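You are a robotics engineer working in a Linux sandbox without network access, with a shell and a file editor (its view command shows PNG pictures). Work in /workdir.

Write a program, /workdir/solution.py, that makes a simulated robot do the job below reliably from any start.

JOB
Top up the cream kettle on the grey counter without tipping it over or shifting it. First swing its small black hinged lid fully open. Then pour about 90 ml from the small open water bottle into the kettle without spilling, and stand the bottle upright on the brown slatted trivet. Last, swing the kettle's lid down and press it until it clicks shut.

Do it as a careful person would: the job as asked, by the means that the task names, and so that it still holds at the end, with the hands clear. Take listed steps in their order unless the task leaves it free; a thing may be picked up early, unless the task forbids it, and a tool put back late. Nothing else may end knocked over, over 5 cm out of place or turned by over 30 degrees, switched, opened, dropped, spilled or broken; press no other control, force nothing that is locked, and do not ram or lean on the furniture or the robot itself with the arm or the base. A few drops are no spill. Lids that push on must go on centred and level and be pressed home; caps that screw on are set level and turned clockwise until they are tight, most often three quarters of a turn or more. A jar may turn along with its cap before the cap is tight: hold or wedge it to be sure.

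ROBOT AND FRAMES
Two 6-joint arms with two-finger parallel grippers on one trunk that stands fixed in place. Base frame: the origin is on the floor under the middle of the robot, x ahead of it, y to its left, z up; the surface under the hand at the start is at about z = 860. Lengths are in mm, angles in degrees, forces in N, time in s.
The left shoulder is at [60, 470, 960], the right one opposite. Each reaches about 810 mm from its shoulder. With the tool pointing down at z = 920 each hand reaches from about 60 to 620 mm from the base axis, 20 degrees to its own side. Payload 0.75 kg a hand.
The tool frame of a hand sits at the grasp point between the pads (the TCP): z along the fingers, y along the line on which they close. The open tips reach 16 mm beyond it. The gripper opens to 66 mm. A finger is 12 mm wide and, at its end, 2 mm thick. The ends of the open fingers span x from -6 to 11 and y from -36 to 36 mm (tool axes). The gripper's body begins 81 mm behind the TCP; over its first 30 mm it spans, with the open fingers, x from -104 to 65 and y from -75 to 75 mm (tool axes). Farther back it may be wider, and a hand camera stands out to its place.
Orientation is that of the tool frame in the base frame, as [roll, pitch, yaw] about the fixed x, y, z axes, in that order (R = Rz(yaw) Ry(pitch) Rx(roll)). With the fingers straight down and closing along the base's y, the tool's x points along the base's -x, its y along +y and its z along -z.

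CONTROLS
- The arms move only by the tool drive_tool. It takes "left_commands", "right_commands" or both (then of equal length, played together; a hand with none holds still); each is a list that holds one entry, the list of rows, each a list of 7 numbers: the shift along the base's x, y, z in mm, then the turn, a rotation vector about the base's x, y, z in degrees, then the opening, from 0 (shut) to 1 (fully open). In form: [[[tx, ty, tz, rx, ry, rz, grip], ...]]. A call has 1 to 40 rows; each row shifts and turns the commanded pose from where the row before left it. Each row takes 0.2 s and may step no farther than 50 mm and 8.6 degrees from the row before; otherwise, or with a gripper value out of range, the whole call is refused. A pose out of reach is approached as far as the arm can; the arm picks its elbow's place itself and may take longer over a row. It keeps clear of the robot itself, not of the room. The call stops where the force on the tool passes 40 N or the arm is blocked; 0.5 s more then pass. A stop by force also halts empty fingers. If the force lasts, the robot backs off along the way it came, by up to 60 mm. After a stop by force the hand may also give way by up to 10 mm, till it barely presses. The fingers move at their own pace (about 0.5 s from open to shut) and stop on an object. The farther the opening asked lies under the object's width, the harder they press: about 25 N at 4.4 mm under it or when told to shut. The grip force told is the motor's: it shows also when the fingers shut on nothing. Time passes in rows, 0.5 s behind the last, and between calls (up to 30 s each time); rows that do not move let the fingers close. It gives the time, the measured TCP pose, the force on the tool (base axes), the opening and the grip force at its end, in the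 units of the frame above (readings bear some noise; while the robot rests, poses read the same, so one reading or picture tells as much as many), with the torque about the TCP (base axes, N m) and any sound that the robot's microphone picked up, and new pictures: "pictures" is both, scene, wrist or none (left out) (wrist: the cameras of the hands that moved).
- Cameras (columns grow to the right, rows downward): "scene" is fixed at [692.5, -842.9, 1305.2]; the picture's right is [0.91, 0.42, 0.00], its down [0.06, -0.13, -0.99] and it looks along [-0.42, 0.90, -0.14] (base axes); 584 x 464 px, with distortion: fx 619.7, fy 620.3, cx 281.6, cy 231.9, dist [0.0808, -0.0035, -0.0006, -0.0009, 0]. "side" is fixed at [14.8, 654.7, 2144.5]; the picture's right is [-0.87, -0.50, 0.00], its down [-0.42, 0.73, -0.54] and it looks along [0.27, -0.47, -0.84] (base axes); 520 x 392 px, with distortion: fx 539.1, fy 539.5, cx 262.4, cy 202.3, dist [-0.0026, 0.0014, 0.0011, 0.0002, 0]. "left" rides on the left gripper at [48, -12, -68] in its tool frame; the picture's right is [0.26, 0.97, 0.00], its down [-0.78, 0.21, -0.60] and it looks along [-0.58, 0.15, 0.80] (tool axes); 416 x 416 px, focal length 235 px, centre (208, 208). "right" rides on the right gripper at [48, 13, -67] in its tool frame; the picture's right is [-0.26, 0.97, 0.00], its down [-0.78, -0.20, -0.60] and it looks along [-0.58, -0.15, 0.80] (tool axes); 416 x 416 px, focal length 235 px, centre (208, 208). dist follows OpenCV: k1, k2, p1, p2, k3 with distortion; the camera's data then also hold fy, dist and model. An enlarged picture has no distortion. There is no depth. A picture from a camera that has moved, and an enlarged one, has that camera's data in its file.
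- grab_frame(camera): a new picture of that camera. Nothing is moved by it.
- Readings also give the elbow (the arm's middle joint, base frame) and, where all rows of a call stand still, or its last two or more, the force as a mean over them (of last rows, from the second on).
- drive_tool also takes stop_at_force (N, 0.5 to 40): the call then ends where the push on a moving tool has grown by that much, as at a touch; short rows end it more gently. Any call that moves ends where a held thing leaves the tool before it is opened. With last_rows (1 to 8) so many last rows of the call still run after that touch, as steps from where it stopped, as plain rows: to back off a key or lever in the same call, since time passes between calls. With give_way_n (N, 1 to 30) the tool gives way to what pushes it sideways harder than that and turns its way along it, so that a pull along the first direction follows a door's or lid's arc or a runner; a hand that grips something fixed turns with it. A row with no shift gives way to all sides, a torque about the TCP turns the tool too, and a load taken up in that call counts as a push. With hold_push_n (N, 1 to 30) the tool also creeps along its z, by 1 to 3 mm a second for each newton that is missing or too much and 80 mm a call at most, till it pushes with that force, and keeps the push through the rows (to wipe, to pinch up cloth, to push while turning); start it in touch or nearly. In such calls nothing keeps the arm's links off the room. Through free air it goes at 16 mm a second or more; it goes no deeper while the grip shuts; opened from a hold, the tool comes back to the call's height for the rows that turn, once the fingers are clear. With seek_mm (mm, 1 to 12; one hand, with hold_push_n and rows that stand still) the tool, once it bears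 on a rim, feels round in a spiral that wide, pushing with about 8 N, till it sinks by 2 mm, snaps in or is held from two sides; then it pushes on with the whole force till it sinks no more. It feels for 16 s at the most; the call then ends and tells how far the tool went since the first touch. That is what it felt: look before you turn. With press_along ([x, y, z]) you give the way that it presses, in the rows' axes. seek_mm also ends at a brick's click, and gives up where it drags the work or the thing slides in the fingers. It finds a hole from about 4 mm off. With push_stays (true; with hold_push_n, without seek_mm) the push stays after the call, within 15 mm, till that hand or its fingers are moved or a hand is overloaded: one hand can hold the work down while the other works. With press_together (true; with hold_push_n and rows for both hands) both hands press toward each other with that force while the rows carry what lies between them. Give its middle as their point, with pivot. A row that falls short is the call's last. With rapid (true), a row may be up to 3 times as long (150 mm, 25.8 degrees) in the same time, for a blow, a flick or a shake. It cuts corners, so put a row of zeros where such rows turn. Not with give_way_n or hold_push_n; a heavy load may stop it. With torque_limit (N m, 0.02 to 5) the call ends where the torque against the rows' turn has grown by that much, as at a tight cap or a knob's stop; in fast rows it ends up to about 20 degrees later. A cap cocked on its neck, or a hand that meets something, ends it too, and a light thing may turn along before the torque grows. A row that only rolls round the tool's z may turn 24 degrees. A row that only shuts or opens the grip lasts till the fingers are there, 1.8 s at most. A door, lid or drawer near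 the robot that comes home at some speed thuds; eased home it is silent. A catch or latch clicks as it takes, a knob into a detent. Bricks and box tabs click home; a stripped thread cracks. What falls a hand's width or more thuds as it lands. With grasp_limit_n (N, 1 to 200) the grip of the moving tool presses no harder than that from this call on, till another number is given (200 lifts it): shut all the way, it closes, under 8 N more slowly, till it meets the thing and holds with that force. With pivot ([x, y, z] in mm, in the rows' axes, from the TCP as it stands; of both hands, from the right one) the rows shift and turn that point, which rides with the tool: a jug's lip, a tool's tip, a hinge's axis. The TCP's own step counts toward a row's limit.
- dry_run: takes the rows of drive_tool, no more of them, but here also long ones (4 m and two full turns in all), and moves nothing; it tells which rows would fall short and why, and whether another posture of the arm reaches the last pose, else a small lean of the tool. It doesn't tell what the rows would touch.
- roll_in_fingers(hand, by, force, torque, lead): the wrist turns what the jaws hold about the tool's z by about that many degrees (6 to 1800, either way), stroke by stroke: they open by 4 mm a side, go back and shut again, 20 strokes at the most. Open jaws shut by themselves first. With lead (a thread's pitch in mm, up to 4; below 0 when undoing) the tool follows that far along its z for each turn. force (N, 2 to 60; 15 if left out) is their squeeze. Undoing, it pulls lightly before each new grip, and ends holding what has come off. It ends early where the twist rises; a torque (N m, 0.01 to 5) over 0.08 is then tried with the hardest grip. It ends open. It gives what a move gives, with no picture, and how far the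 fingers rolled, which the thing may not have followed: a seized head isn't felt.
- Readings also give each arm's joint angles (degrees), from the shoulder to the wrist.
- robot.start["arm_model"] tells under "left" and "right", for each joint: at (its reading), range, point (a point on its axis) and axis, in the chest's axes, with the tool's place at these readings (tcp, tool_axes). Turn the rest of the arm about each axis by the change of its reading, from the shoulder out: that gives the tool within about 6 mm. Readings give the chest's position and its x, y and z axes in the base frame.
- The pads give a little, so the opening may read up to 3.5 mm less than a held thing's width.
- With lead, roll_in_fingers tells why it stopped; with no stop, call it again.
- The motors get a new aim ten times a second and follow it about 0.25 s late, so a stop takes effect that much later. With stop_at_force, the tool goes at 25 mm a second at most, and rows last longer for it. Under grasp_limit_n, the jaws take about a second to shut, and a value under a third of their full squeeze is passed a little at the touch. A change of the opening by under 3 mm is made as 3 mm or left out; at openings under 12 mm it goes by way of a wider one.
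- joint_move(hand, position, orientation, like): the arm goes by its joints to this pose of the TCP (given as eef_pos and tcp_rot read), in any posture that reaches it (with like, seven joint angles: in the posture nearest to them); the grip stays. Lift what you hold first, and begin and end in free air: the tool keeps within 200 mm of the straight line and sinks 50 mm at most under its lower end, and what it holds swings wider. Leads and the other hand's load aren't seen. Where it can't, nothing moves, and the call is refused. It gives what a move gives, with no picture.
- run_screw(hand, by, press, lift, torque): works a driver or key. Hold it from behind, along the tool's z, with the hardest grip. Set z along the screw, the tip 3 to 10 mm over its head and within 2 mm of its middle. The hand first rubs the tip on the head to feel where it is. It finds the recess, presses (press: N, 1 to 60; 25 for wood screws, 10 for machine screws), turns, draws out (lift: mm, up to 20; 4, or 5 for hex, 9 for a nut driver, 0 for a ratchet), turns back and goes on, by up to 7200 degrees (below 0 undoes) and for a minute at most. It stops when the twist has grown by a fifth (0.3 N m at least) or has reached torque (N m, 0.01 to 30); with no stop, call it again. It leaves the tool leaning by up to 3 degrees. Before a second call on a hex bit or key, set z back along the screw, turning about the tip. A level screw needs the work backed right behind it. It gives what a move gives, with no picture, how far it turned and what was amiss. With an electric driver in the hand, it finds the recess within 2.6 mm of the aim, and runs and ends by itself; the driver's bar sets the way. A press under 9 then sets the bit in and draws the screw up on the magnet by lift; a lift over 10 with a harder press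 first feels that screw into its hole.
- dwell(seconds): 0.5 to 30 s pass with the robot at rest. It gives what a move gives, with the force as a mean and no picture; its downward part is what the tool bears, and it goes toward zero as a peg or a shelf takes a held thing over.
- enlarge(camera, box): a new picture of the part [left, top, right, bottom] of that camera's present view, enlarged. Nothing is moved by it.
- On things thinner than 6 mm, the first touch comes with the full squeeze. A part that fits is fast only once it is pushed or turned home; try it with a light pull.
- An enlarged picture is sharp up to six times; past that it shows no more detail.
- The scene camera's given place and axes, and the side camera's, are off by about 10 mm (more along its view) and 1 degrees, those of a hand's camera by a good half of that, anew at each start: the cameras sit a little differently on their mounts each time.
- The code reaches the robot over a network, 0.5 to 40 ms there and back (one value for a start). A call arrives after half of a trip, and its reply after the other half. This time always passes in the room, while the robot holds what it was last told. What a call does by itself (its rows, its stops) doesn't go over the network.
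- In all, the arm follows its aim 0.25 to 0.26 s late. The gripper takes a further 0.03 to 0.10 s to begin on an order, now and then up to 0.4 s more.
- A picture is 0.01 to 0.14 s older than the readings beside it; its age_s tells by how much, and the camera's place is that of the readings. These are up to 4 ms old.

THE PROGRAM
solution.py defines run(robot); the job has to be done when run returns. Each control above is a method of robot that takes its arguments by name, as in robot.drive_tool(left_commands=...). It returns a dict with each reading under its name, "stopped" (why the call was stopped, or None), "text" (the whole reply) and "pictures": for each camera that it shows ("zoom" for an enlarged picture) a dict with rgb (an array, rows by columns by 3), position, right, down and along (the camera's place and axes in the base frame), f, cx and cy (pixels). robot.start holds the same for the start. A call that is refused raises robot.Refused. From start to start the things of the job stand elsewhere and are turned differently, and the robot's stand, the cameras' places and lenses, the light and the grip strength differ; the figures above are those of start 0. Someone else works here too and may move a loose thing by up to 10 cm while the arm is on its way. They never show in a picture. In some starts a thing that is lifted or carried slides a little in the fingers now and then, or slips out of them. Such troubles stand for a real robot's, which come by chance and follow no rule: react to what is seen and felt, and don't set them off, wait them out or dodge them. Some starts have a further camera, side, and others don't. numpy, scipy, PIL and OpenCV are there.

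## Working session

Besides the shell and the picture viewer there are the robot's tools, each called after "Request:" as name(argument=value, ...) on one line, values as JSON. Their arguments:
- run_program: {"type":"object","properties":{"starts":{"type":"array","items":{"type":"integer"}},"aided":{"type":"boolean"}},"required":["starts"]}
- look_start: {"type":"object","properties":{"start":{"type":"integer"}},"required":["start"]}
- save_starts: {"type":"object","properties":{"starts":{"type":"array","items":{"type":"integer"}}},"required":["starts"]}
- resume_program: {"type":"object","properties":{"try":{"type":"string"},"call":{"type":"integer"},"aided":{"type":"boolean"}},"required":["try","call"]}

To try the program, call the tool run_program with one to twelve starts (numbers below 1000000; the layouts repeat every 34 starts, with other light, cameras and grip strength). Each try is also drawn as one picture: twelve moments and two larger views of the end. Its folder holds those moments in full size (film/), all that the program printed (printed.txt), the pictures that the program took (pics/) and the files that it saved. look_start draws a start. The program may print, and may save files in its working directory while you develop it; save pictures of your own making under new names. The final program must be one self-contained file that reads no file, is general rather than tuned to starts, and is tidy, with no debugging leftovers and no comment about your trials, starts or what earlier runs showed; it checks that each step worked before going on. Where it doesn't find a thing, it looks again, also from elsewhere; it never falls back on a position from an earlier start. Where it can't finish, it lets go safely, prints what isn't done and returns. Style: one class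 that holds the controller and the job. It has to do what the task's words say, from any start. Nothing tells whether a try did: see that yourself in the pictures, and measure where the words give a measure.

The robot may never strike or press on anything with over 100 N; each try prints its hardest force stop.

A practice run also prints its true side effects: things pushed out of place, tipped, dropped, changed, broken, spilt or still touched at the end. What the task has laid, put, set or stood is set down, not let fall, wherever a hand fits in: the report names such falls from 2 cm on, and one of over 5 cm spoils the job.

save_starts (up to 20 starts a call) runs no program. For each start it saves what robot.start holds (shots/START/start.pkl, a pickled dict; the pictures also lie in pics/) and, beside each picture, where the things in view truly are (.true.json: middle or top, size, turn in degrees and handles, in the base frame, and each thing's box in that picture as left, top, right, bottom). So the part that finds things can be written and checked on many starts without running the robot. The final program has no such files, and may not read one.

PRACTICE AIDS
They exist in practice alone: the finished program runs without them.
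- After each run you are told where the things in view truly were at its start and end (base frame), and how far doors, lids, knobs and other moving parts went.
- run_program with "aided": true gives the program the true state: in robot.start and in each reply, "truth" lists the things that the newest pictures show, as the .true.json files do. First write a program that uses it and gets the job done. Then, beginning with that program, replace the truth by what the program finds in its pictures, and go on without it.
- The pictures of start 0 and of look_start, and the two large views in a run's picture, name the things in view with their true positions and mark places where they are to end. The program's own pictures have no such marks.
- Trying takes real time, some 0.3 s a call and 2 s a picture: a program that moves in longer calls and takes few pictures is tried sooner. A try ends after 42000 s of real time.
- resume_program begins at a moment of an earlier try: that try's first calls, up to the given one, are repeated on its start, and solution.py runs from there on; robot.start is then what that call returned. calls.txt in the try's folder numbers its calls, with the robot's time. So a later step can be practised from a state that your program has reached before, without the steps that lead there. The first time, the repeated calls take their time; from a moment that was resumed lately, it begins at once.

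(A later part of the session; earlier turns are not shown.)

```bash
cd /workdir; cat src/30_ctl.py
```

```text
class KettleJob:
    """The controller for both arms, and the job."""

    def __init__(self, robot):
        self.robot = robot
        self.reading = dict(robot.start)
        self.random = np.random.default_rng(0)
        self.shoulder, self.command, self.mount = {}, {}, {}
        for hand in HANDS:
            self.shoulder[hand] = np.add(robot.start["chest position"], robot.start["arm_model"][hand]["point"][1])
            self.command[hand] = self.motor_angles(hand)
            p, R = self.read_pose(hand)
            picture = robot.start["pictures"][hand]
            axes = Rotation.from_matrix(np.c_[picture["right"], picture["down"], picture["along"]]).as_matrix()
            self.mount[hand] = (R.T @ axes, R.T @ (picture["position"] - p))
        self.home = dict(self.command)
        self.opening = {hand: FULL_OPENING for hand in HANDS}
        self.lag_trim = {hand: np.zeros((2, 6)) for hand in HANDS}
        self.calibration = {hand: np.zeros(14) for hand in HANDS}
        self.sightings, self.places = [], []
        self.kettle = self.bottle = self.trivet = None      # x, y and yaw on the counter
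        self.lid = 0.0
        self.held = None                                    # hand, and the bottle's pose in its tool frame
        self.sounds = ""

    # ------------------------------------------------------------ readings

    def call(self, name, **arguments):
        reply = getattr(self.robot, name)(**arguments)
        self.reading.update(reply)
        self.sounds += "".join(line for line in reply["text"].lower().splitlines() if "sound" in line)
        return reply

    def read_pose(self, hand):
        R = Rotation.from_euler("xyz", self.reading[hand + "_tcp_rot"], degrees=True).as_matrix()
        return np.array(self.reading[hand + "_eef_pos"], float), R

    def motor_angles(self, hand):
        """The joint readings, refined by the more finely read tool pose."""
        q = np.delete(self.reading[hand + "_joint angles"], 2) * JOINT_SIGN[hand]
        p, R = self.read_pose(hand)
        trial_p, trial_R = forward(self.shoulder[hand], q + np.vstack([np.zeros(6), 0.1 * np.eye(6)]))[:2]
        error = np.c_[(p - trial_p) / 0.3, to_rotvec(R @ transpose(trial_R)) / 0.1]
        J = (error[0] - error[1:]).T / 0.1
        return q + np.linalg.solve(J.T @ J + np.eye(6) / 0.1 ** 2, J.T @ error[0])

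    def payload(self, hand):
        return 0.17 if self.held and self.held[0] == hand else 0.0

    def joint_error(self, hand, q):
        """True joint angles less the motors' readings: fixed offsets, and yield under load."""
        values = self.calibration[hand]
        return values[:6] + np.r_[0, values[6:11]] * gravity_load(q, self.payload(hand))

    def angles(self, hand):
        q = self.motor_angles(hand)
        return q + self.joint_error(hand, q)

    def pose(self, hand):
        return forward(self.shoulder[hand], self.angles(hand))[:2]

    def solve(self, hand, p, R, branch=None):
        return inverse(self.shoulder[hand], p, R, np.sign(self.angles(hand)[4]) if branch is None else branch)

    @staticmethod
    def standing(place, height=0.0):
        return turn(2, place[2]), vec(place[0], place[1], COUNTER_Z + height)

    # ------------------------------------------------------------ moving

    def lag_band(self, hand, q):
        """By how much soft joints with friction rest beyond their command: after a rise, after a fall."""
        load = gravity_load(q, self.payload(hand))
        sag = vec(0, 0.215, 0.11, 0.6, 0.4, 1.2) * load
        friction = vec(0.12, 0.55, 0.28, 0.15, 0.28, 0.12) + vec(0, 0.115, 0, 0, 0, 0) * np.abs(load)
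        return np.array([sag - friction, sag + friction]) + self.lag_trim[hand]

    def send(self, hand, commands, speed, spin, rest=0, **options):
        """Drives the commanded joint angles through commands; speed and spin are per row."""
        points = [self.command[hand]]
        for q in commands:
            p, R = forward(self.shoulder[hand], np.array([points[-1], q]))[:2]
            count = max(np.linalg.norm(p[1] - p[0]) / speed, np.linalg.norm(to_rotvec(R[1] @ R[0].T)) / spin,
                        np.abs(q - points[-1]).max() / 10, 1)
            points += list(np.linspace(points[-1], q, int(count + 0.8) + 1)[1:])
        points += [points[-1]] * rest
        p, R = forward(self.shoulder[hand], np.array(points))[:2]
        rows = np.c_[np.diff(p, axis=0), to_rotvec(R[1:] @ transpose(R[:-1])),
                     np.full(len(p) - 1, self.opening[hand] / FULL_OPENING)]
        for first in range(0, len(rows), 40):
            stopped = self.call("drive_tool", **{hand + "_commands": [rows[first:first + 40].tolist()]}, **options)["stopped"]
            if stopped:
                q = self.motor_angles(hand)
                self.command[hand] = q - self.lag_band(hand, q).mean(0)
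                return stopped
        self.command[hand] = points[-1]
        return None

    def follow(self, hand, path, speed=20.0, spin=5.0, rest=0, learn=True, **options):
        """Takes the true joint angles through path, leading each joint by the lag that it will have."""
        start = here = self.motor_angles(hand)
        lag, commands, run = here - self.command[hand], [], np.zeros(6)
        for q in np.atleast_2d(path):
            q = q - self.joint_error(hand, q)
            band, step = self.lag_band(hand, q), q - here
            wanted = np.where(step > 0, band[0], band[1])
            lag = lag + np.clip(wanted - lag, -8 * np.abs(step), 8 * np.abs(step))
            run = np.where(step * run < 0, step, run + step)
            if not commands:
                commands.append(here - lag)
            commands.append(q - lag)
            here = q
        stopped = self.send(hand, commands, speed, spin, rest, **options)
        if learn and not stopped:
            now = self.motor_angles(hand)
            for j in np.flatnonzero((np.abs(run) > 0.5) & (np.abs(now - start) > 0.3)):
                side = int(run[j] < 0)
                miss = now[j] - self.command[hand][j] - band[side, j]
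                self.lag_trim[hand][side, j] = np.clip(self.lag_trim[hand][side, j] + 0.5 * miss, -1, 1)
        return stopped

    def settle(self, hand, q, within=1.0, tries=6):
        """Corrects the arm till the tool is within so many mm of its pose at q; returns what is left."""
        p, R = forward(self.shoulder[hand], q)[:2]
        for attempt in range(tries + 1):
            now_p, now_R = self.pose(hand)
            left = max(np.linalg.norm(p - now_p), 3 * np.linalg.norm(to_rotvec(R @ now_R.T)))
            if left < within or attempt == tries:
                return left
            now = self.motor_angles(hand)
            error, lag = q - self.angles(hand), now - self.command[hand]
            band = self.lag_band(hand, now)
            slack = np.where(error > 0, np.maximum(lag - band[0], 0), np.minimum(lag - band[1], 0))
            step = (error + np.clip(0.85 * slack, -10 * np.abs(error), 10 * np.abs(error))) * (np.abs(error) > 0.04)
            if self.send(hand, [self.command[hand] + step], 20, 5):
                return left

    def line(self, hand, p, R=None, step=10.0):
        """Joint angles along the straight way from the present pose to p, R."""
        p0, R0 = self.pose(hand)
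        twist = to_rotvec((R0 if R is None else R) @ R0.T)
        s = np.linspace(0, 1, int(max(np.linalg.norm(p - p0) / step, np.linalg.norm(twist) / 3)) + 2)[1:, None]
        path = self.solve(hand, p0 + s * (p - p0), from_rotvec(s * twist) @ R0)
        if joint_room(path).min() < -4.5 or np.abs(np.diff(np.vstack([self.angles(hand), path]), axis=0)).max() > 40:
            raise RuntimeError(f"the {hand} arm can't make a straight move that it needs")
        return path

    def set_opening(self, hand, opening, **options):
        self.opening[hand] = opening
        self.send(hand, [self.command[hand]], 20, 5, rest=2, **options)
        return self.reading[hand + "_opening"]

    def jump(self, hand, q):
        """A move by the joints, in pieces so that it keeps to the straight way between the joint angles."""
        start = self.motor_angles(hand)
        goal = q - self.joint_error(hand, q)
        band = self.lag_band(hand, goal)
        goal = goal - np.where(goal > start, band[0], band[1])
        for target in np.linspace(start, goal, int(np.abs(goal - start).max() / 70) + 2)[1:]:
            p, R = forward(self.shoulder[hand], target)[:2]
            with warnings.catch_warnings():
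                warnings.simplefilter("ignore")
                orientation = Rotation.from_matrix(R).as_euler("xyz", degrees=True)
            try:
                stopped = self.call("joint_move", hand=hand, position=p.tolist(), orientation=orientation.tolist(),
                                    like=np.insert(target * JOINT_SIGN[hand], 2, 0).tolist())["stopped"]
            except self.robot.Refused:
                return False
            if stopped:
                self.command[hand] = self.motor_angles(hand)
                return False
            self.command[hand] = target
        return np.abs(self.motor_angles(hand) - goal).max() < 8

    def route(self, start, goal, fits, sample_via):
        """Waypoints to goal, straight or by one or two vias, such that fits(a, b) holds for each leg."""
        if fits(start, goal):
            return [goal]
        firsts, lasts = [], []
        for attempt in range(300):
            via = sample_via(start + self.random.uniform(0, 1) * (goal - start), 0.3 + attempt / 120)
            reached, leads = fits(start, via), fits(via, goal)
            if reached and leads:
                return [via, goal]
            for before, after in [(via, b) for b in lasts[:4] if reached] + [(a, via) for a in firsts[:4] if leads]:
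                if attempt > 60 and fits(before, after):
                    return [before, after, goal]
            firsts += [via] * bool(reached)
            lasts += [via] * bool(leads)
        return None

    def travel(self, hand, goal, margin=28.0):
        """Takes an empty hand to the joint angles goal, round what is in the way."""
        def fits(a, b):
            path = np.linspace(a, b, int(np.abs(b - a).max() / 3) + 3)
            need = np.minimum.reduce([np.full(len(path), margin)] + [
                room - 1 + 0.5 * np.abs(path - end).max(1) for end, room in zip(ends, rooms)])
            return joint_room(b) >= -4 and (self.clearance(hand, path) > need).all()

        def sample_via(q, spread):
            return q + spread * self.random.normal(size=6) * vec(25, 20, 25, 40, 30, 40) - vec(0, 10, 0, 0, 0, 0)

        for _ in range(3):
            ends = np.array([self.angles(hand), goal])
            rooms = self.clearance(hand, ends)
            waypoints = self.route(*ends, fits, sample_via)
            if waypoints and all(self.jump(hand, q) for q in waypoints):
                return True
        return False

    # ------------------------------------------------------------ collision model

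    def spheres(self, hand, q, opening=None, held=None):
        """Centres (..., n, 3) and radii of spheres round fingers, held bottle, hand and arm; and the
        index at which the hand's own begin."""
        p, R, elbow, wrist = forward(self.shoulder[hand], q)
        fingers, body = hand_spheres(self.opening[hand] if opening is None else opening)
        if held is not None:
            z = vec(22, 45, 70, 95, 120, 138, 155, 172, 186, 198)
            load = np.c_[held[1] + z[:, None] * held[0][:, 2], np.maximum(np.interp(z, BOTTLE_Z, BOTTLE_R) + 1, 17)]
            fingers = np.vstack([fingers, load])
        local = np.vstack([fingers, body])
        s = np.linspace(0, 0.85, 7)[:, None]
        centres = [p[..., None, :] + local[:, :3] @ transpose(R),
                   elbow[..., None, :] + s * (wrist - elbow)[..., None, :],
                   elbow[..., None, :] + s[1:5] * (self.shoulder[hand] - elbow)[..., None, :]]
        return np.concatenate(centres, -2), np.r_[local[:, 3], np.full(11, 34.0)], len(fingers)

    def obstacle_distance(self, P, skip=(), lid=None, bottle=None):
        distance = np.full(P.shape[:-1], 999.0) if "room" in skip else room_distance(P)
        if self.kettle is not None and "kettle" not in skip:
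            R, t = self.standing(self.kettle)
            local = (P - t) @ R
            distance = np.minimum(distance, kettle_distance(local))
            if "lid" not in skip:
                distance = np.minimum(distance, lid_distance(local, self.lid if lid is None else lid, "knob" not in skip))
        bottle = self.bottle if bottle is None else bottle
        if bottle is not None and "bottle" not in skip:
            distance = np.minimum(distance, bottle_distance(P - self.standing(bottle)[1]))
        return distance

    def clearance(self, hand, q, opening=None, held=None, skip=(), lid=None, bottle=None):
        """The least gap between an arm at joint angles q (..., 6) and everything else."""
        if held is None and self.held and self.held[0] == hand:
            held = self.held[1:]
        centres, radii, body = self.spheres(hand, np.nan_to_num(q), opening, held)
        gaps = self.obstacle_distance(centres, skip, lid, bottle) - radii
        own = centres[..., :-11, :] - self.shoulder[hand]
        base = solid_distance(np.hypot(own[..., 0], own[..., 1]) - 75, own[..., 2] - 60) - radii[:-11]
        links = np.linalg.norm(centres[..., body:-1 - 11, None, :] - centres[..., None, -11:-6, :], axis=-1)
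        gap = np.minimum.reduce([gaps.min(-1), base.min(-1), (links - radii[body:-12, None]).min((-1, -2)) - 10])
        if "arm" not in skip:
            other = OTHER[hand]
            theirs, their_radii, _ = self.spheres(other, self.angles(other), None,
                                                  self.held[1:] if self.held and self.held[0] == other else None)
            theirs, their_radii = theirs[::2], their_radii[::2]
            apart = np.linalg.norm(centres[..., ::2, None, :] - theirs, axis=-1) - radii[::2, None] - their_radii
            gap = np.minimum(gap, apart.min((-1, -2)) - 30)
        return np.where(np.isfinite(q).all(-1), gap, -99.0)
```

```bash
cd /workdir; cat src/40_see.py; cat dev/dbg.py; cat dev/off.py; cat dev/build.sh
```

```text
    # ------------------------------------------------------------ seeing and calibrating

    def camera_pose(self, hand, q, load, values):
        """The camera's axes and place for motor angles q, under calibration values (..., 14)."""
        yielding = np.concatenate([0 * values[..., :1], values[..., 6:11]], -1) * load
        p, R = forward(self.shoulder[hand], q + values[..., :6] + yielding)[:2]
        axes, eye = self.mount[hand]
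        skew, tips = from_rotvec(values[..., 11:]), vec(PAD_X, 0, 10)
        return R @ skew @ axes, p + apply(R, tips + apply(skew, eye - tips))

    def make_view(self, hand, picture):
        q = self.motor_angles(hand)
        view = {"hand": hand, "q": q, "load": gravity_load(q, self.payload(hand)), "rgb": picture["rgb"],
                "f": picture["f"], "centre": vec(picture["cx"], picture["cy"]), "images": feature_images(picture["rgb"]),
                "free": np.ones(picture["rgb"].shape[:2], np.float32)}
        axes, eye = self.mount[hand]
        y = self.reading[hand + "_opening"] / 2
        for side in (1, -1):
            corners = np.array([(x, side * (y + out), z) for x, out, z in (
                (-4, -1.5, 18), (9.5, -1.5, 18), (9.5, 4, 18), (-25, 2, -45), (-25, 30, -45), (24, 2, -45), (24, 30, -45))])
            hull = cv2.convexHull(np.round(pixels(view, (corners - eye) @ axes)).astype(np.int32))
            cv2.fillConvexPoly(view["free"], hull, 0.0)
        return self.place_view(view)

    def place_view(self, view):
        hand = view["hand"]
        view["axes"], view["eye"] = self.camera_pose(hand, view["q"], view["load"], self.calibration[hand])
        return view

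    def snapshot(self, hand, target=None, radius=None):
        """A new view from a hand; with a target, enlarged to a ball of that radius round it."""
        if target is not None:
            full = self.robot.start["pictures"][hand]
            q = self.motor_angles(hand)
            axes, eye = self.camera_pose(hand, q, gravity_load(q, self.payload(hand)), self.calibration[hand])
            X, size = (target - eye) @ axes, full["rgb"].shape[0]
            half = max(full["f"] * radius * np.linalg.norm(X) / max(X[2], 1.0) ** 2, size / 12)
            if half < 0.42 * size:
                middle = np.clip(X[:2] / X[2] * full["f"] + (full["cx"], full["cy"]), half, size - half)
                box = [int(round(v)) for v in np.r_[middle - half, middle + half]]
                return self.make_view(hand, self.call("enlarge", camera=hand, box=box)["pictures"]["zoom"])
        return self.make_view(hand, self.call("grab_frame", camera=hand)["pictures"][hand])

    def calibrate_mount(self, hand, pictures):
        """Finds where the camera truly sits on the hand from the open fingers in its pictures."""
        blend = dict(pictures[0], rgb=np.mean([picture["rgb"] for picture in pictures], 0))
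        view = self.make_view(hand, blend)
        view["free"][:] = 1
        axes, eye = self.mount[hand]
        R, t = axes.T, -axes.T @ eye
        X, _, normal, kind = outline_in_view(view, finger_outline, R, t)
        steps = np.arange(-20, 21, 2)
        shifts = np.stack(grid(steps, steps, steps), -1)
        images = [cv2.GaussianBlur(image, (0, 0), 1.5) for image in view["images"]]
        score = np.tanh(edge_strength(images, pixels(view, X[:, None] + shifts), normal, kind, 3.0) / 30).mean(0)
        fit = fit_outline(view, finger_outline, R, t + shifts[score.argmax()], (6, 5, 4, 3, 2, 2), vec(0, 0, 10), (0.4, 8))
        if fit is None or fit["quality"] < 0.6:
            return False
        self.mount[hand] = (fit["R"].T, -fit["R"].T @ fit["t"])
        return True

    def thing_model(self, thing):
        """Outline model and middle of the kettle or the bottle."""
        if thing == "kettle":
            return partial(kettle_outline, lid=self.lid), 120 * UP
        return bottle_outline, 125 * UP

    def match(self, view, thing, R, t, doubt):
        """Fits a thing that is expected at the base-frame pose R, t, give or take doubt mm."""
        model, middle = self.thing_model(thing)
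        R, t = view["axes"].T @ R, to_camera(view, t)
        scale = view["f"] / max((R @ middle + t)[2], 40.0)
        _, R, t = slide_outline(view, model, R, t, max(doubt * scale, 4.0))
        wide = float(np.clip(0.25 * doubt * scale, 4, 10))
        close = doubt <= 12
        fit = fit_outline(view, model, R, t, (wide, wide, 0.7 * wide, 4, 3, 3, 2, 2), middle,
                          (1.0, doubt) if close else (4.0, 30.0))
        return fit if fit and fit["quality"] > 0.5 and fit["support"] > (18 if close else 40) else None

    @staticmethod
    def seen_pose(view, fit):
        return view["axes"] @ fit["R"], view["axes"] @ fit["t"] + view["eye"]

    def sighting_error(self, sighting, values, place):
        """Seen less expected pose of a standing thing, for stacked calibration values and places."""
        view, fit = sighting["view"], sighting["fit"]
        axes, eye = self.camera_pose(view["hand"], view["q"], view["load"], values)
        R = transpose(axes) @ turn(2, place[:, 2])
        middle = apply(transpose(axes), np.c_[place[:, :2], np.full(len(place), COUNTER_Z)] + fit["middle"] - eye)
        twist = (np.radians(to_rotvec(fit["R"] @ transpose(R))) if sighting["thing"] == "kettle"
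                 else np.cross(R[..., 2], fit["R"][:, 2]))
        return np.c_[twist, fit["R"] @ fit["middle"] + fit["t"] - middle]

    def record(self, view, thing, fit, moved):
        """Adds a sighting of a standing thing, at a new place if it may have moved, and adjusts all estimates."""
        earlier = [s["place"] for s in self.sightings if s["thing"] == thing]
        if moved or not earlier:
            R, t = self.seen_pose(view, fit)
            self.places.append(np.r_[(R @ fit["middle"] + t)[:2], heading(R[:, 0]) if thing == "kettle" else 0.0])
        centre = fit["R"] @ fit["middle"] + fit["t"]
        wobble = np.vstack([np.eye(3), np.cross(np.eye(3), centre + HAND_LENGTH * UP).T]) * math.radians(0.15)
        noise = wobble @ wobble.T + np.diag([math.radians(0.25) ** 2] * 3 + [0.7 ** 2] * 3)
        weight = np.linalg.inv(np.linalg.inv(fit["information"] + 1e-6 * np.eye(6)) + noise)
        self.sightings.append({"view": {key: view[key] for key in ("hand", "q", "load")}, "thing": thing, "fit": fit,
                               "weight": weight, "place": len(self.places) - 1 if moved or not earlier else earlier[-1]})
        self.adjust()
        self.place_view(view)
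        setattr(self, thing, self.places[self.sightings[-1]["place"]])

    def adjust(self):
        """Robust least squares over all sightings for both arms' calibration and the things' places."""
        spread = np.r_[0.8, 0.8, 1.0, 3.0, 2.0, 3.0, 0.08, 0.12, 0.5, 0.6, 1.5, 0.3, 0.3, 0.3]
        prior = np.r_[spread ** -2, spread ** -2, np.zeros(3 * len(self.places))]
        x = np.concatenate([self.calibration[hand] for hand in HANDS] + self.places)
        for round_ in range(6):
            H, g = np.diag(prior + 1e-4), -prior * x
            for sighting in self.sightings:
                columns = np.r_[14 * HANDS.index(sighting["view"]["hand"]) + np.arange(14),
                                28 + 3 * sighting["place"] + np.arange(3)]
                trials = x[columns] + np.vstack([np.zeros(17), 1e-3 * np.eye(17)])
                errors = self.sighting_error(sighting, trials[:, :14], trials[:, 14:])
                J = (errors[1:] - errors[0]).T / 1e-3
                sighting["misfit"] = errors[0] @ sighting["weight"] @ errors[0]
                W = sighting["weight"] / (1 + sighting["misfit"] / (400 if round_ < 2 else 20))
                H[np.ix_(columns, columns)] += J.T @ W @ J
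                g[columns] -= J.T @ W @ errors[0]
            x = x + np.linalg.solve(H, g)
        self.calibration = {hand: x[14 * i:14 * i + 14] for i, hand in enumerate(HANDS)}
        self.places = list(x[28:].reshape(-1, 3))
        for thing in ("kettle", "bottle"):
            latest = [s["place"] for s in self.sightings if s["thing"] == thing]
            if latest and getattr(self, thing) is not None:
                setattr(self, thing, self.places[latest[-1]])

    def viewpoints(self, hand, target, distances, elevations, azimuths=None, rolls=(-30, 0, 30), margin=35.0):
        """Joint angles from which a hand's camera looks at target with nothing in between, and its places."""
        if azimuths is None:
            azimuths = heading(self.shoulder[hand] - target) + np.arange(-90, 91, 15)
        distance, elevation, azimuth, roll, branch = grid(distances, elevations, azimuths, rolls, (1, -1))
        along = -direction(azimuth, elevation)
        eye = target - distance[:, None] * along
        down = unit(UP - along * along[:, 2:])
        axes, offset = self.mount[hand]
        R = np.stack([np.cross(down, along), down, along], -1) @ turn(2, roll) @ turn(0, -6.0) @ axes.T
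        q = self.solve(hand, eye - apply(R, offset), R, branch)
        good = (joint_room(q) > 3) & (np.abs(q[:, 4]) > 12)
        q, eye = q[good], eye[good]
        good = self.clearance(hand, q) > margin if len(q) else np.zeros(0, bool)
        return q[good], eye[good]


import pickle, sys
np.set_printoptions(suppress=True, linewidth=200, precision=2)
class Dev(KettleJob):
    def __init__(self, robot):
        self.log = []; self.trace = []; self.txt = open('dev.txt', 'w'); self.ncall = 0
        super().__init__(robot)
        self.T = {}
        for t in robot.start.get('truth', []): self.T.setdefault(t['name'], t)
    def say(self, *a): print('[%d %.0fs]' % (self.ncall, self.reading['t']), *a, file=self.txt, flush=True)
    def call(self, name, **k):
        self.ncall += 1
        try: r = super().call(name, **k)
        except self.robot.Refused as e:
            self.say('REFUSED', name, e); raise
        if r['stopped']: self.say('STOP', name, r['stopped'])
        for l in r['text'].splitlines():
            if not l.startswith(('t:', 'left', 'right', 'chest', 'taken', 'stop')) and l.strip(): self.say('TEXT', l[:200])
        for t in r.get('truth') or []: self.T[t['name']] = t
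        return r
    def send(self, hand, commands, *a, **k):
        r = super().send(hand, commands, *a, **k)
        self.trace.append(dict(n=self.ncall, hand=hand, cmd=self.command[hand].copy(), q=self.motor_angles(hand), F=self.reading[hand + '_wrist_force'], T=self.reading[hand + '_wrist_torque'], tag=getattr(self, 'tag', ''), stopped=r, payload=self.payload(hand)))
        return r
    def make_view(self, hand, picture):
        v = super().make_view(hand, picture)
        self.log.append(dict(n=self.ncall, pic=picture, view={k: x for k, x in v.items() if k not in ('images', 'free', 'rgb')}, mount=self.mount[hand], op=self.reading[hand + '_opening'],
            T={k: self.T.get(k) for k in ('kettle', 'kettle lid', 'small water bottle', 'metal trivet')}, kettle=self.kettle, bottle=self.bottle, lid=self.lid, held=self.held, tag=getattr(self, 'tag', '')))
        return v
    def true_places(self):
        T = self.T
        return vec(*T['kettle lid']['pivot'][:2], 0) + vec(*(-58 * direction(T['kettle']['yaw']))[:2], T['kettle']['yaw']), vec(*T['small water bottle']['centre'][:2], 0), vec(*T['metal trivet']['centre'][:2], T['metal trivet']['yaw'])
    def state(self, h):
        r = self.reading
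        return 'F %s T %s op %.1f gf %.1f' % (r[h + '_wrist_force'], r[h + '_wrist_torque'], r[h + '_opening'], r[h + '_grip_force'])
    def save(self): pickle.dump(self.log, open('log.pkl', 'wb')); pickle.dump(self.trace, open('trace.pkl', 'wb'))
    def aided_setup(self, hands=HANDS, n=4):
        self.kettle, self.bottle, self.trivet = self.true_places(); truth = self.true_places()
        for h in hands:
            self.say(h, 'mount', self.calibrate_mount(h, [self.robot.start['pictures'][h]]), self.mount[h][1])
            done = []
            for i in range(n):
                thing = 'kettle' if i % 2 == 0 or h == 'right' else 'bottle'
                tg = self.standing(getattr(self, thing), 120)[1]
                q, eye = self.viewpoints(h, tg, (260, 330, 420), (20, 35, 50, 65), rolls=(-50, -25, 0, 25, 50), margin=50)
                d = np.min([np.linalg.norm((q - a) * vec(1, 1, 1, 1, 1, .5), axis=1) for a in done], 0) if done else 0
                q = q[np.argmax(np.minimum(d, 70) - 0.15 * np.abs(q - self.angles(h)).sum(1))]; done.append(q)
                ok = self.travel(h, q); v = self.snapshot(h)
                for th in ('kettle', 'bottle'):
                    f = self.match(v, th, *self.standing(getattr(self, th)), 35 if i == 0 else 20)
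                    if f:
                        self.record(v, th, f, False)
                        self.say(h, ok, th, 'q %.2f n %d mis %.1f' % (f['quality'], f['support'], self.sightings[-1]['misfit']), self.kettle - truth[0], (self.bottle - truth[1])[:2])
            self.say(self.calibration[h])
            if h != hands[-1]: self.travel(h, self.home[h])
"""offline helpers: load solution namespace and logs"""
import pickle, sys, glob, json, os, numpy as np, cv2
np.set_printoptions(suppress=True, linewidth=200, precision=2)
exec(''.join(open(f).read() for f in sorted(glob.glob('/workdir/src/[0-9]*.py'))))
class FakeRobot:
    class Refused(Exception): pass
    def __init__(s, n): s.start = pickle.load(open(f'/workdir/shots/{n}/start.pkl', 'rb'))
def truth_of(n):
    T = {}
    for f in glob.glob(f'/workdir/shots/{n}/pics/*.true.json'):
        for t in json.load(open(f))['things']: T[t['name']] = t
    return T
def places_of(T):
    return vec(*T['kettle lid']['centre'][:2], T['kettle']['yaw']) if abs(T['kettle lid']['now']) < 1 else vec(*(np.array(T['kettle lid']['pivot']) - 58 * direction(T['kettle']['yaw']))[:2], T['kettle']['yaw']), vec(*T['small water bottle']['centre'][:2], 0), vec(*T['metal trivet']['centre'][:2], T['metal trivet']['yaw'])
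def view_of(e):
    v = dict(e['view']); v['rgb'] = e['pic']['rgb']; v['images'] = feature_images(v['rgb']); v['free'] = np.ones(v['rgb'].shape[:2], np.float32)
    axes, eye = e['mount']; y = e['op'] / 2
    for side in (1, -1):
        corners = np.array([(x, side * (y + out), z) for x, out, z in ((-4, -1.5, 18), (9.5, -1.5, 18), (9.5, 4, 18), (-25, 2, -45), (-25, 30, -45), (24, 2, -45), (24, 30, -45))])
        cv2.fillConvexPoly(v['free'], cv2.convexHull(np.round(pixels(v, (corners - eye) @ axes)).astype(np.int32)), 0.0)
    return v
def draw(v, model, R, t, s=2, im=None, col=(0, 255, 0), gain=1.0):
    if im is None: im = cv2.resize(np.clip(v['rgb'][..., ::-1] * gain, 0, 255).astype(np.uint8), None, fx=s, fy=s, interpolation=cv2.INTER_CUBIC)
    X, uv, n, k = outline_in_view(v, model, R, t)
    for p in uv: cv2.circle(im, tuple(int(round(x)) for x in (p * s - .5) * 8), 8, col, -1, cv2.LINE_AA, 3)
    return im
#!/bin/bash
# usage: build.sh [extra dev files...]  (class parts, then run(), then dev overrides)
cd /workdir; cat src/[0-9]*.py "$@" > solution.py; python3 -m py_compile solution.py && rm -rf __pycache__ && wc -l solution.py
```

```bash
cd /workdir; cat dev/x1.py; cat dev/x2.py; cat /tmp/tab.py; python3 /tmp/tab.py 2>/dev/null | head -40; ls runs
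```

```text
COMP = vec(1.33, 0.215, 0.25, 5.7, 1.55, 5.7)
def jac(d, h):
    q = d.motor_angles(h); P, R = forward(d.shoulder[h], q + np.vstack([np.zeros(6), .01 * np.eye(6)]))[:2]
    return np.c_[(P[1:] - P[0]) / 1000, np.radians(to_rotvec(R[1:] @ R[0].T))] / math.radians(.01)
def run(robot):
    d = Dev(robot)
    try:
        d.aided_setup(('left', 'right'), 3); h = 'left'
        Rk, tk = d.standing(d.kettle); knob = Rk @ KNOB + tk; spot = Rk @ vec(-72, 0, 196) + tk
        d.set_opening(h, 0); R = turn(2, heading(spot - d.shoulder[h])) @ turn(1, 180. - 65); p = spot - R @ vec(PAD_X + 4, 0, 10)
        d.travel(h, d.solve(h, p + 30 * UP, R, 1), 15); d.follow(h, d.line(h, p + 6 * UP, R)); d.snapshot(h)
        J = jac(d, h); d.follow(h, d.solve(h, p, R)); c0 = d.command[h].copy(); d.send(h, [c0 + COMP * (J[:, :3] @ (-14 * UP))], 4, 2)
        d.say('hold', (d.pose(h)[0] - p) @ Rk, d.command[h] - d.motor_angles(h)); d.snapshot(h); h = 'right'
        lean, az, roll, br = grid((50,), heading(knob - d.shoulder[h]) + np.arange(0, 1, 10), (0,), (1,))
        R = turn(2, az) @ turn(1, 180. - lean) @ turn(2, roll); i = 0
        P = knob - apply(R, vec(PAD_X, 0, 9))
        R0 = R[i]; pre = d.solve(h, P[i] - 45 * R0[:, 2], R0, br[i]); d.say(d.travel(h, pre, 10), d.settle(h, pre, 2))
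        v = d.snapshot(h); f = d.match(v, 'kettle', Rk, tk, 10); delta = 0
        if f:
            Rs, ts = d.seen_pose(v, f); delta = Rs @ KNOB + ts - knob; d.say('near', f['quality'], f['support'], delta)
        d.set_opening(h, 40); path = d.line(h, P[i] + delta - UP, R0); d.follow(h, path, speed=8); d.settle(h, path[-1], 1.5)
        d.follow(h, d.solve(h, P[i] + delta, R0)); d.set_opening(h, 0); d.say(d.state(h))
        def truth():
            d.snapshot(h); return (d.T['kettle lid']['now'], (np.array(d.T['kettle']['centre']) - K0) @ Rk, d.T['kettle']['tilt'], d.T['kettle']['yaw'])
        K0 = np.array(d.T['kettle']['centre'])
        p0, R0 = d.pose(h); q0 = d.motor_angles(h); J = jac(d, h); u = Rk @ unit(vec(0, 0, 1)); rate = d.solve(h, p0 + u, R0) - d.solve(h, p0, R0)
        band = d.lag_band(h, q0); lag = np.where(rate > 0, band[0], band[1]); lag = np.where(np.abs(rate) > 0.02, lag, q0 - d.command[h]); d.tag = 'pull'; out = []
        for k in range(0, 26):
            d.send(h, [q0 - lag + COMP * vec(1, 1.5, 1, 1, 1, 1) * (J[:, :3] @ (k * u))], 20, 5)
            moved = d.pose(h)[0] - p0; out.append('%.1f/%.1f' % ((d.command[h] - d.motor_angles(h))[4] / COMP[4] / J[4, 2], moved[2]))
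            if moved[2] > 4: break
        d.say('RESULT', ' '.join(out), truth())
    finally: d.save()
def run(robot):
    d = Dev(robot)
    try:
        d.kettle, d.bottle, d.trivet = d.true_places(); h = 'right'; d.set_opening(h, 0)
        for n, (p, lean) in enumerate((((400, -330, 1082), 50), ((560, -330, 1150), 45), ((400, -300, 960), 20))):
            p = vec(*p); R = turn(2, heading(p - d.shoulder[h])) @ turn(1, 180. - lean)
            q = d.solve(h, p, R, 1); d.say(q, d.travel(h, q, 10)); d.tag = 'free%d' % n; c0 = d.command[h].copy()
            for j in range(6):
                for s in (.5, 1, 1.5, 2, 2.5, 3, 2.5, 2, 1.5, 1, .5, 0) if j in (1, 2) else (.3, .6, .9, .6, .3, 0):
                    d.send(h, [c0 + s * np.eye(6)[j] * (-1 if j == 1 else 1)], 20, 5)
        for n, lean in enumerate((20, 50)):
            p = vec(420, -300, 915); R = turn(2, heading(p - d.shoulder[h])) @ turn(1, 180. - lean); d.tag = ''
            d.follow(h, d.line(h, p, R)); d.follow(h, d.line(h, p - 25 * UP, R)); d.tag = 'press%d' % n; c0 = d.command[h].copy(); p0, R0 = forward(d.shoulder[h], c0)[:2]
            for k in range(1, 22):
                if d.send(h, [d.solve(h, p0 - 2.5 * k * UP, R0)], 20, 5) or d.reading[h + '_wrist_force'][2] > 16: break
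            c0 = d.command[h].copy(); d.tag = 'wiggle%d' % n
            for j in (0, 3, 4, 5):
                for s in (.4, .8, .4, 0, -.4, -.8, -.4, 0): d.send(h, [c0 + s * np.eye(6)[j]], 20, 5)
            d.tag = ''; d.follow(h, d.line(h, p + 20 * UP, R))
    finally: d.save()
import json,glob,pickle,sys
import numpy as np
L=np.array([60,470]);R=np.array([60,-470])
for s in sorted(int(x.split('/')[1]) for x in glob.glob('shots/*')):
    T={}
    for f in glob.glob(f'shots/{s}/pics/*.true.json'):
        for t in json.load(open(f))['things']:
            T[t['name']]=t
    st=pickle.load(open(f'shots/{s}/start.pkl','rb'))
    g=lambda n,k:T.get(n,{}).get(k)
    k=np.array(g('kettle lid','centre')[:2]);b=np.array(g('small water bottle','centre')[:2]);t=np.array(g('metal trivet','centre')[:2])
    d=lambda p:'%4d/%4d'%(np.linalg.norm(p-L),np.linalg.norm(p-R))
    print('%2d'%s,'K',k.astype(int),int(g('kettle','yaw')),d(k),'| B',b.astype(int),d(b),'| T',t.astype(int),d(t),'| kb %d bt %d'%(np.linalg.norm(k-b),np.linalg.norm(b-t)),'side' in st['pictures'],[int(x) for x in (g('paper cup','centre') or [0,0])[:2]])
 0 K [423 -88] 46  665/ 526 | B [582 151]  611/ 811 | T [405 226]  422/ 776 | kb 287 bt 192 True [360, 650]
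 1 K [ 514 -155] -151  772/ 552 | B [512  84]  594/ 714 | T [333 167]  407/ 693 | kb 239 bt 197 True [410, 450]
 2 K [ 600 -307] 103  946/ 564 | B [660 134]  687/ 851 | T [388 228]  407/ 771 | kb 445 bt 287 True [460, 500]
 3 K [ 620 -317] 178  965/ 580 | B [ 530 -128]  760/ 581 | T [418 187]  456/ 748 | kb 209 bt 334 True [460, 450]
 4 K [ 540 -237] 154  854/ 533 | B [602   7]  712/ 722 | T [444  15]  595/ 618 | kb 251 bt 158 True [410, 450]
 5 K [ 532 -242] 6  854/ 524 | B [475  46]  593/ 662 | T [334 282]  332/ 800 | kb 293 bt 274 True [410, 500]
 6 K [ 522 -128] -83  755/ 574 | B [364  55]  514/ 606 | T [399 270]  393/ 813 | kb 241 bt 217 True [360, 500]
 7 K [ 361 -162] 96  700/ 430 | B [569 112]  622/ 773 | T [353  87]  482/ 629 | kb 344 bt 217 True [360, 500]
 8 K [479  -9] 73  636/ 622 | B [502 226]  504/ 824 | T [350 419]  294/ 935 | kb 236 bt 245 True [410, 700]
 9 K [ 451 -226] -62  798/ 460 | B [531  -2]  666/ 663 | T [384 282]  374/ 818 | kb 237 bt 319 True [410, 500]
10 K [ 497 -134] 101  745/ 551 | B [564  88]  632/ 751 | T [328 162]  408/ 686 | kb 231 bt 247 True [410, 500]
11 K [ 485 -219] 17  809/ 493 | B [464  23]  602/ 637 | T [336 199]  386/ 723 | kb 242 bt 217 True [410, 600]
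12 K [489 -36] -167  663/ 610 | B [540 410]  483/1002 | T [318 401]  267/ 908 | kb 448 bt 222 True [410, 800]
13 K [ 395 -136] -156  692/ 473 | B [459  32]  592/ 641 | T [399 201]  432/ 751 | kb 179 bt 179 True [360, 550]
14 K [445 -89] -152  678/ 541 | B [637 281]  607/ 947 | T [453 368]  406/ 925 | kb 416 bt 203 True [460, 650]
15 K [470 -47] -77  659/ 589 | B [530 201]  541/ 819 | T [286 223]  334/ 728 | kb 255 bt 244 True [360, 550]
16 K [568 -98] -179  762/ 629 | B [594 140]  627/ 810 | T [392 122]  480/ 678 | kb 239 bt 202 True [460, 500]
17 K [463 -16] -15  631/ 607 | B [362 193]  409/ 728 | T [440 414]  384/ 962 | kb 232 bt 234 True [410, 700]
18 K [562 -55] 90  726/ 651 | B [421  60]  546/ 641 | T [405 265]  401/ 811 | kb 181 bt 205 True [410, 550]
19 K [ 389 -144] 159  696/ 463 | B [582   8]  697/ 707 | T [427 262]  421/ 818 | kb 245 bt 297 True [410, 500]
20 K [ 602 -180] 18  846/ 614 | B [625   3]  733/ 736 | T [544 217]  546/ 840 | kb 184 bt 228 True [510, 500]
21 K [ 596 -302] -170  939/ 561 | B [444 -29]  629/ 584 | T [380 147]  454/ 695 | kb 312 bt 187 True [460, 450]
22 K [435 -45] -89  637/ 566 | B [364 156]  437/ 695 | T [308 282]  311/ 791 | kb 213 bt 137 True [360, 650]
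23 K [504   7] -157  641/ 651 | B [303 177]  380/ 691 | T [332 434]  274/ 944 | kb 263 bt 258 True [360, 650]
24 K [414 -56] -79  634/ 544 | B [533 347]  488/ 944 | T [322 457]  262/ 963 | kb 420 bt 237 True [410, 700]
25 K [ 570 -239] 83  873/ 559 | B [390 -43]  609/ 539 | T [477 123]  542/ 724 | kb 266 bt 187 True [410, 450]
26 K [506 -46] -129  682/ 615 | B [569 129]  612/ 786 | T [357 280]  352/ 806 | kb 185 bt 260 True [360, 550]
27 K [ 626 -188] 163  867/ 632 | B [636 136]  665/ 836 | T [433 257]  429/ 817 | kb 324 bt 236 True [460, 500]
28 K [482  -5] -101  635/ 627 | B [506 326]  468/ 912 | T [341 450]  281/ 961 | kb 331 bt 206 True [360, 750]
29 K [ 635 -216] 101  895/ 628 | B [437  -5]  606/ 598 | T [403 193]  440/ 746 | kb 289 bt 200 True [460, 450]
30 K [ 542 -264] -4  878/ 524 | B [524  69]  613/ 711 | T [467 252]  461/ 828 | kb 333 bt 191 True [460, 550]
31 K [ 373 -196] 129  735/ 415 | B [475  46]  593/ 662 | T [371 292]  358/ 823 | kb 262 bt 267 True [360, 550]
32 K [412 -35] 41  615/ 559 | B [472 334]  433/ 903 | T [285 334]  262/ 834 | kb 373 bt 187 True [360, 750]
33 K [526 -44] 71  693/ 631 | B [609 326]  567/ 966 | T [354 349]  317/ 870 | kb 379 bt 256 True [410, 700]
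34 K [423 -88] 46  665/ 526 | B [582 151]  611/ 811 | T [405 226]  422/ 776 | kb 287 bt 192 True [360, 650]
35 K [ 514 -155] -151  772/ 552 | B [512  84]  594/ 714 | T [333 167]  407/ 693 | kb 239 bt 197 True [410, 450]
36 K [ 600 -307] 103  946/ 564 | B [660 134]  687/ 851 | T [388 228]  407/ 771 | kb 445 bt 287 True [460, 500]
37 K [ 620 -317] 178  965/ 580 | B [ 530 -128]  760/ 581 | T [418 187]  456/ 748 | kb 209 bt 334 True [460, 450]
003_start5
004_start5
005_start0
005_start13
006_start1
007_start1
008_start13
009_start13
010_start13
011_start0
011_start13
011_start3
012_start8
013_start0
013_start13
013_start3
014_start0
014_start3
015_start22
015_start56
015_start90
```

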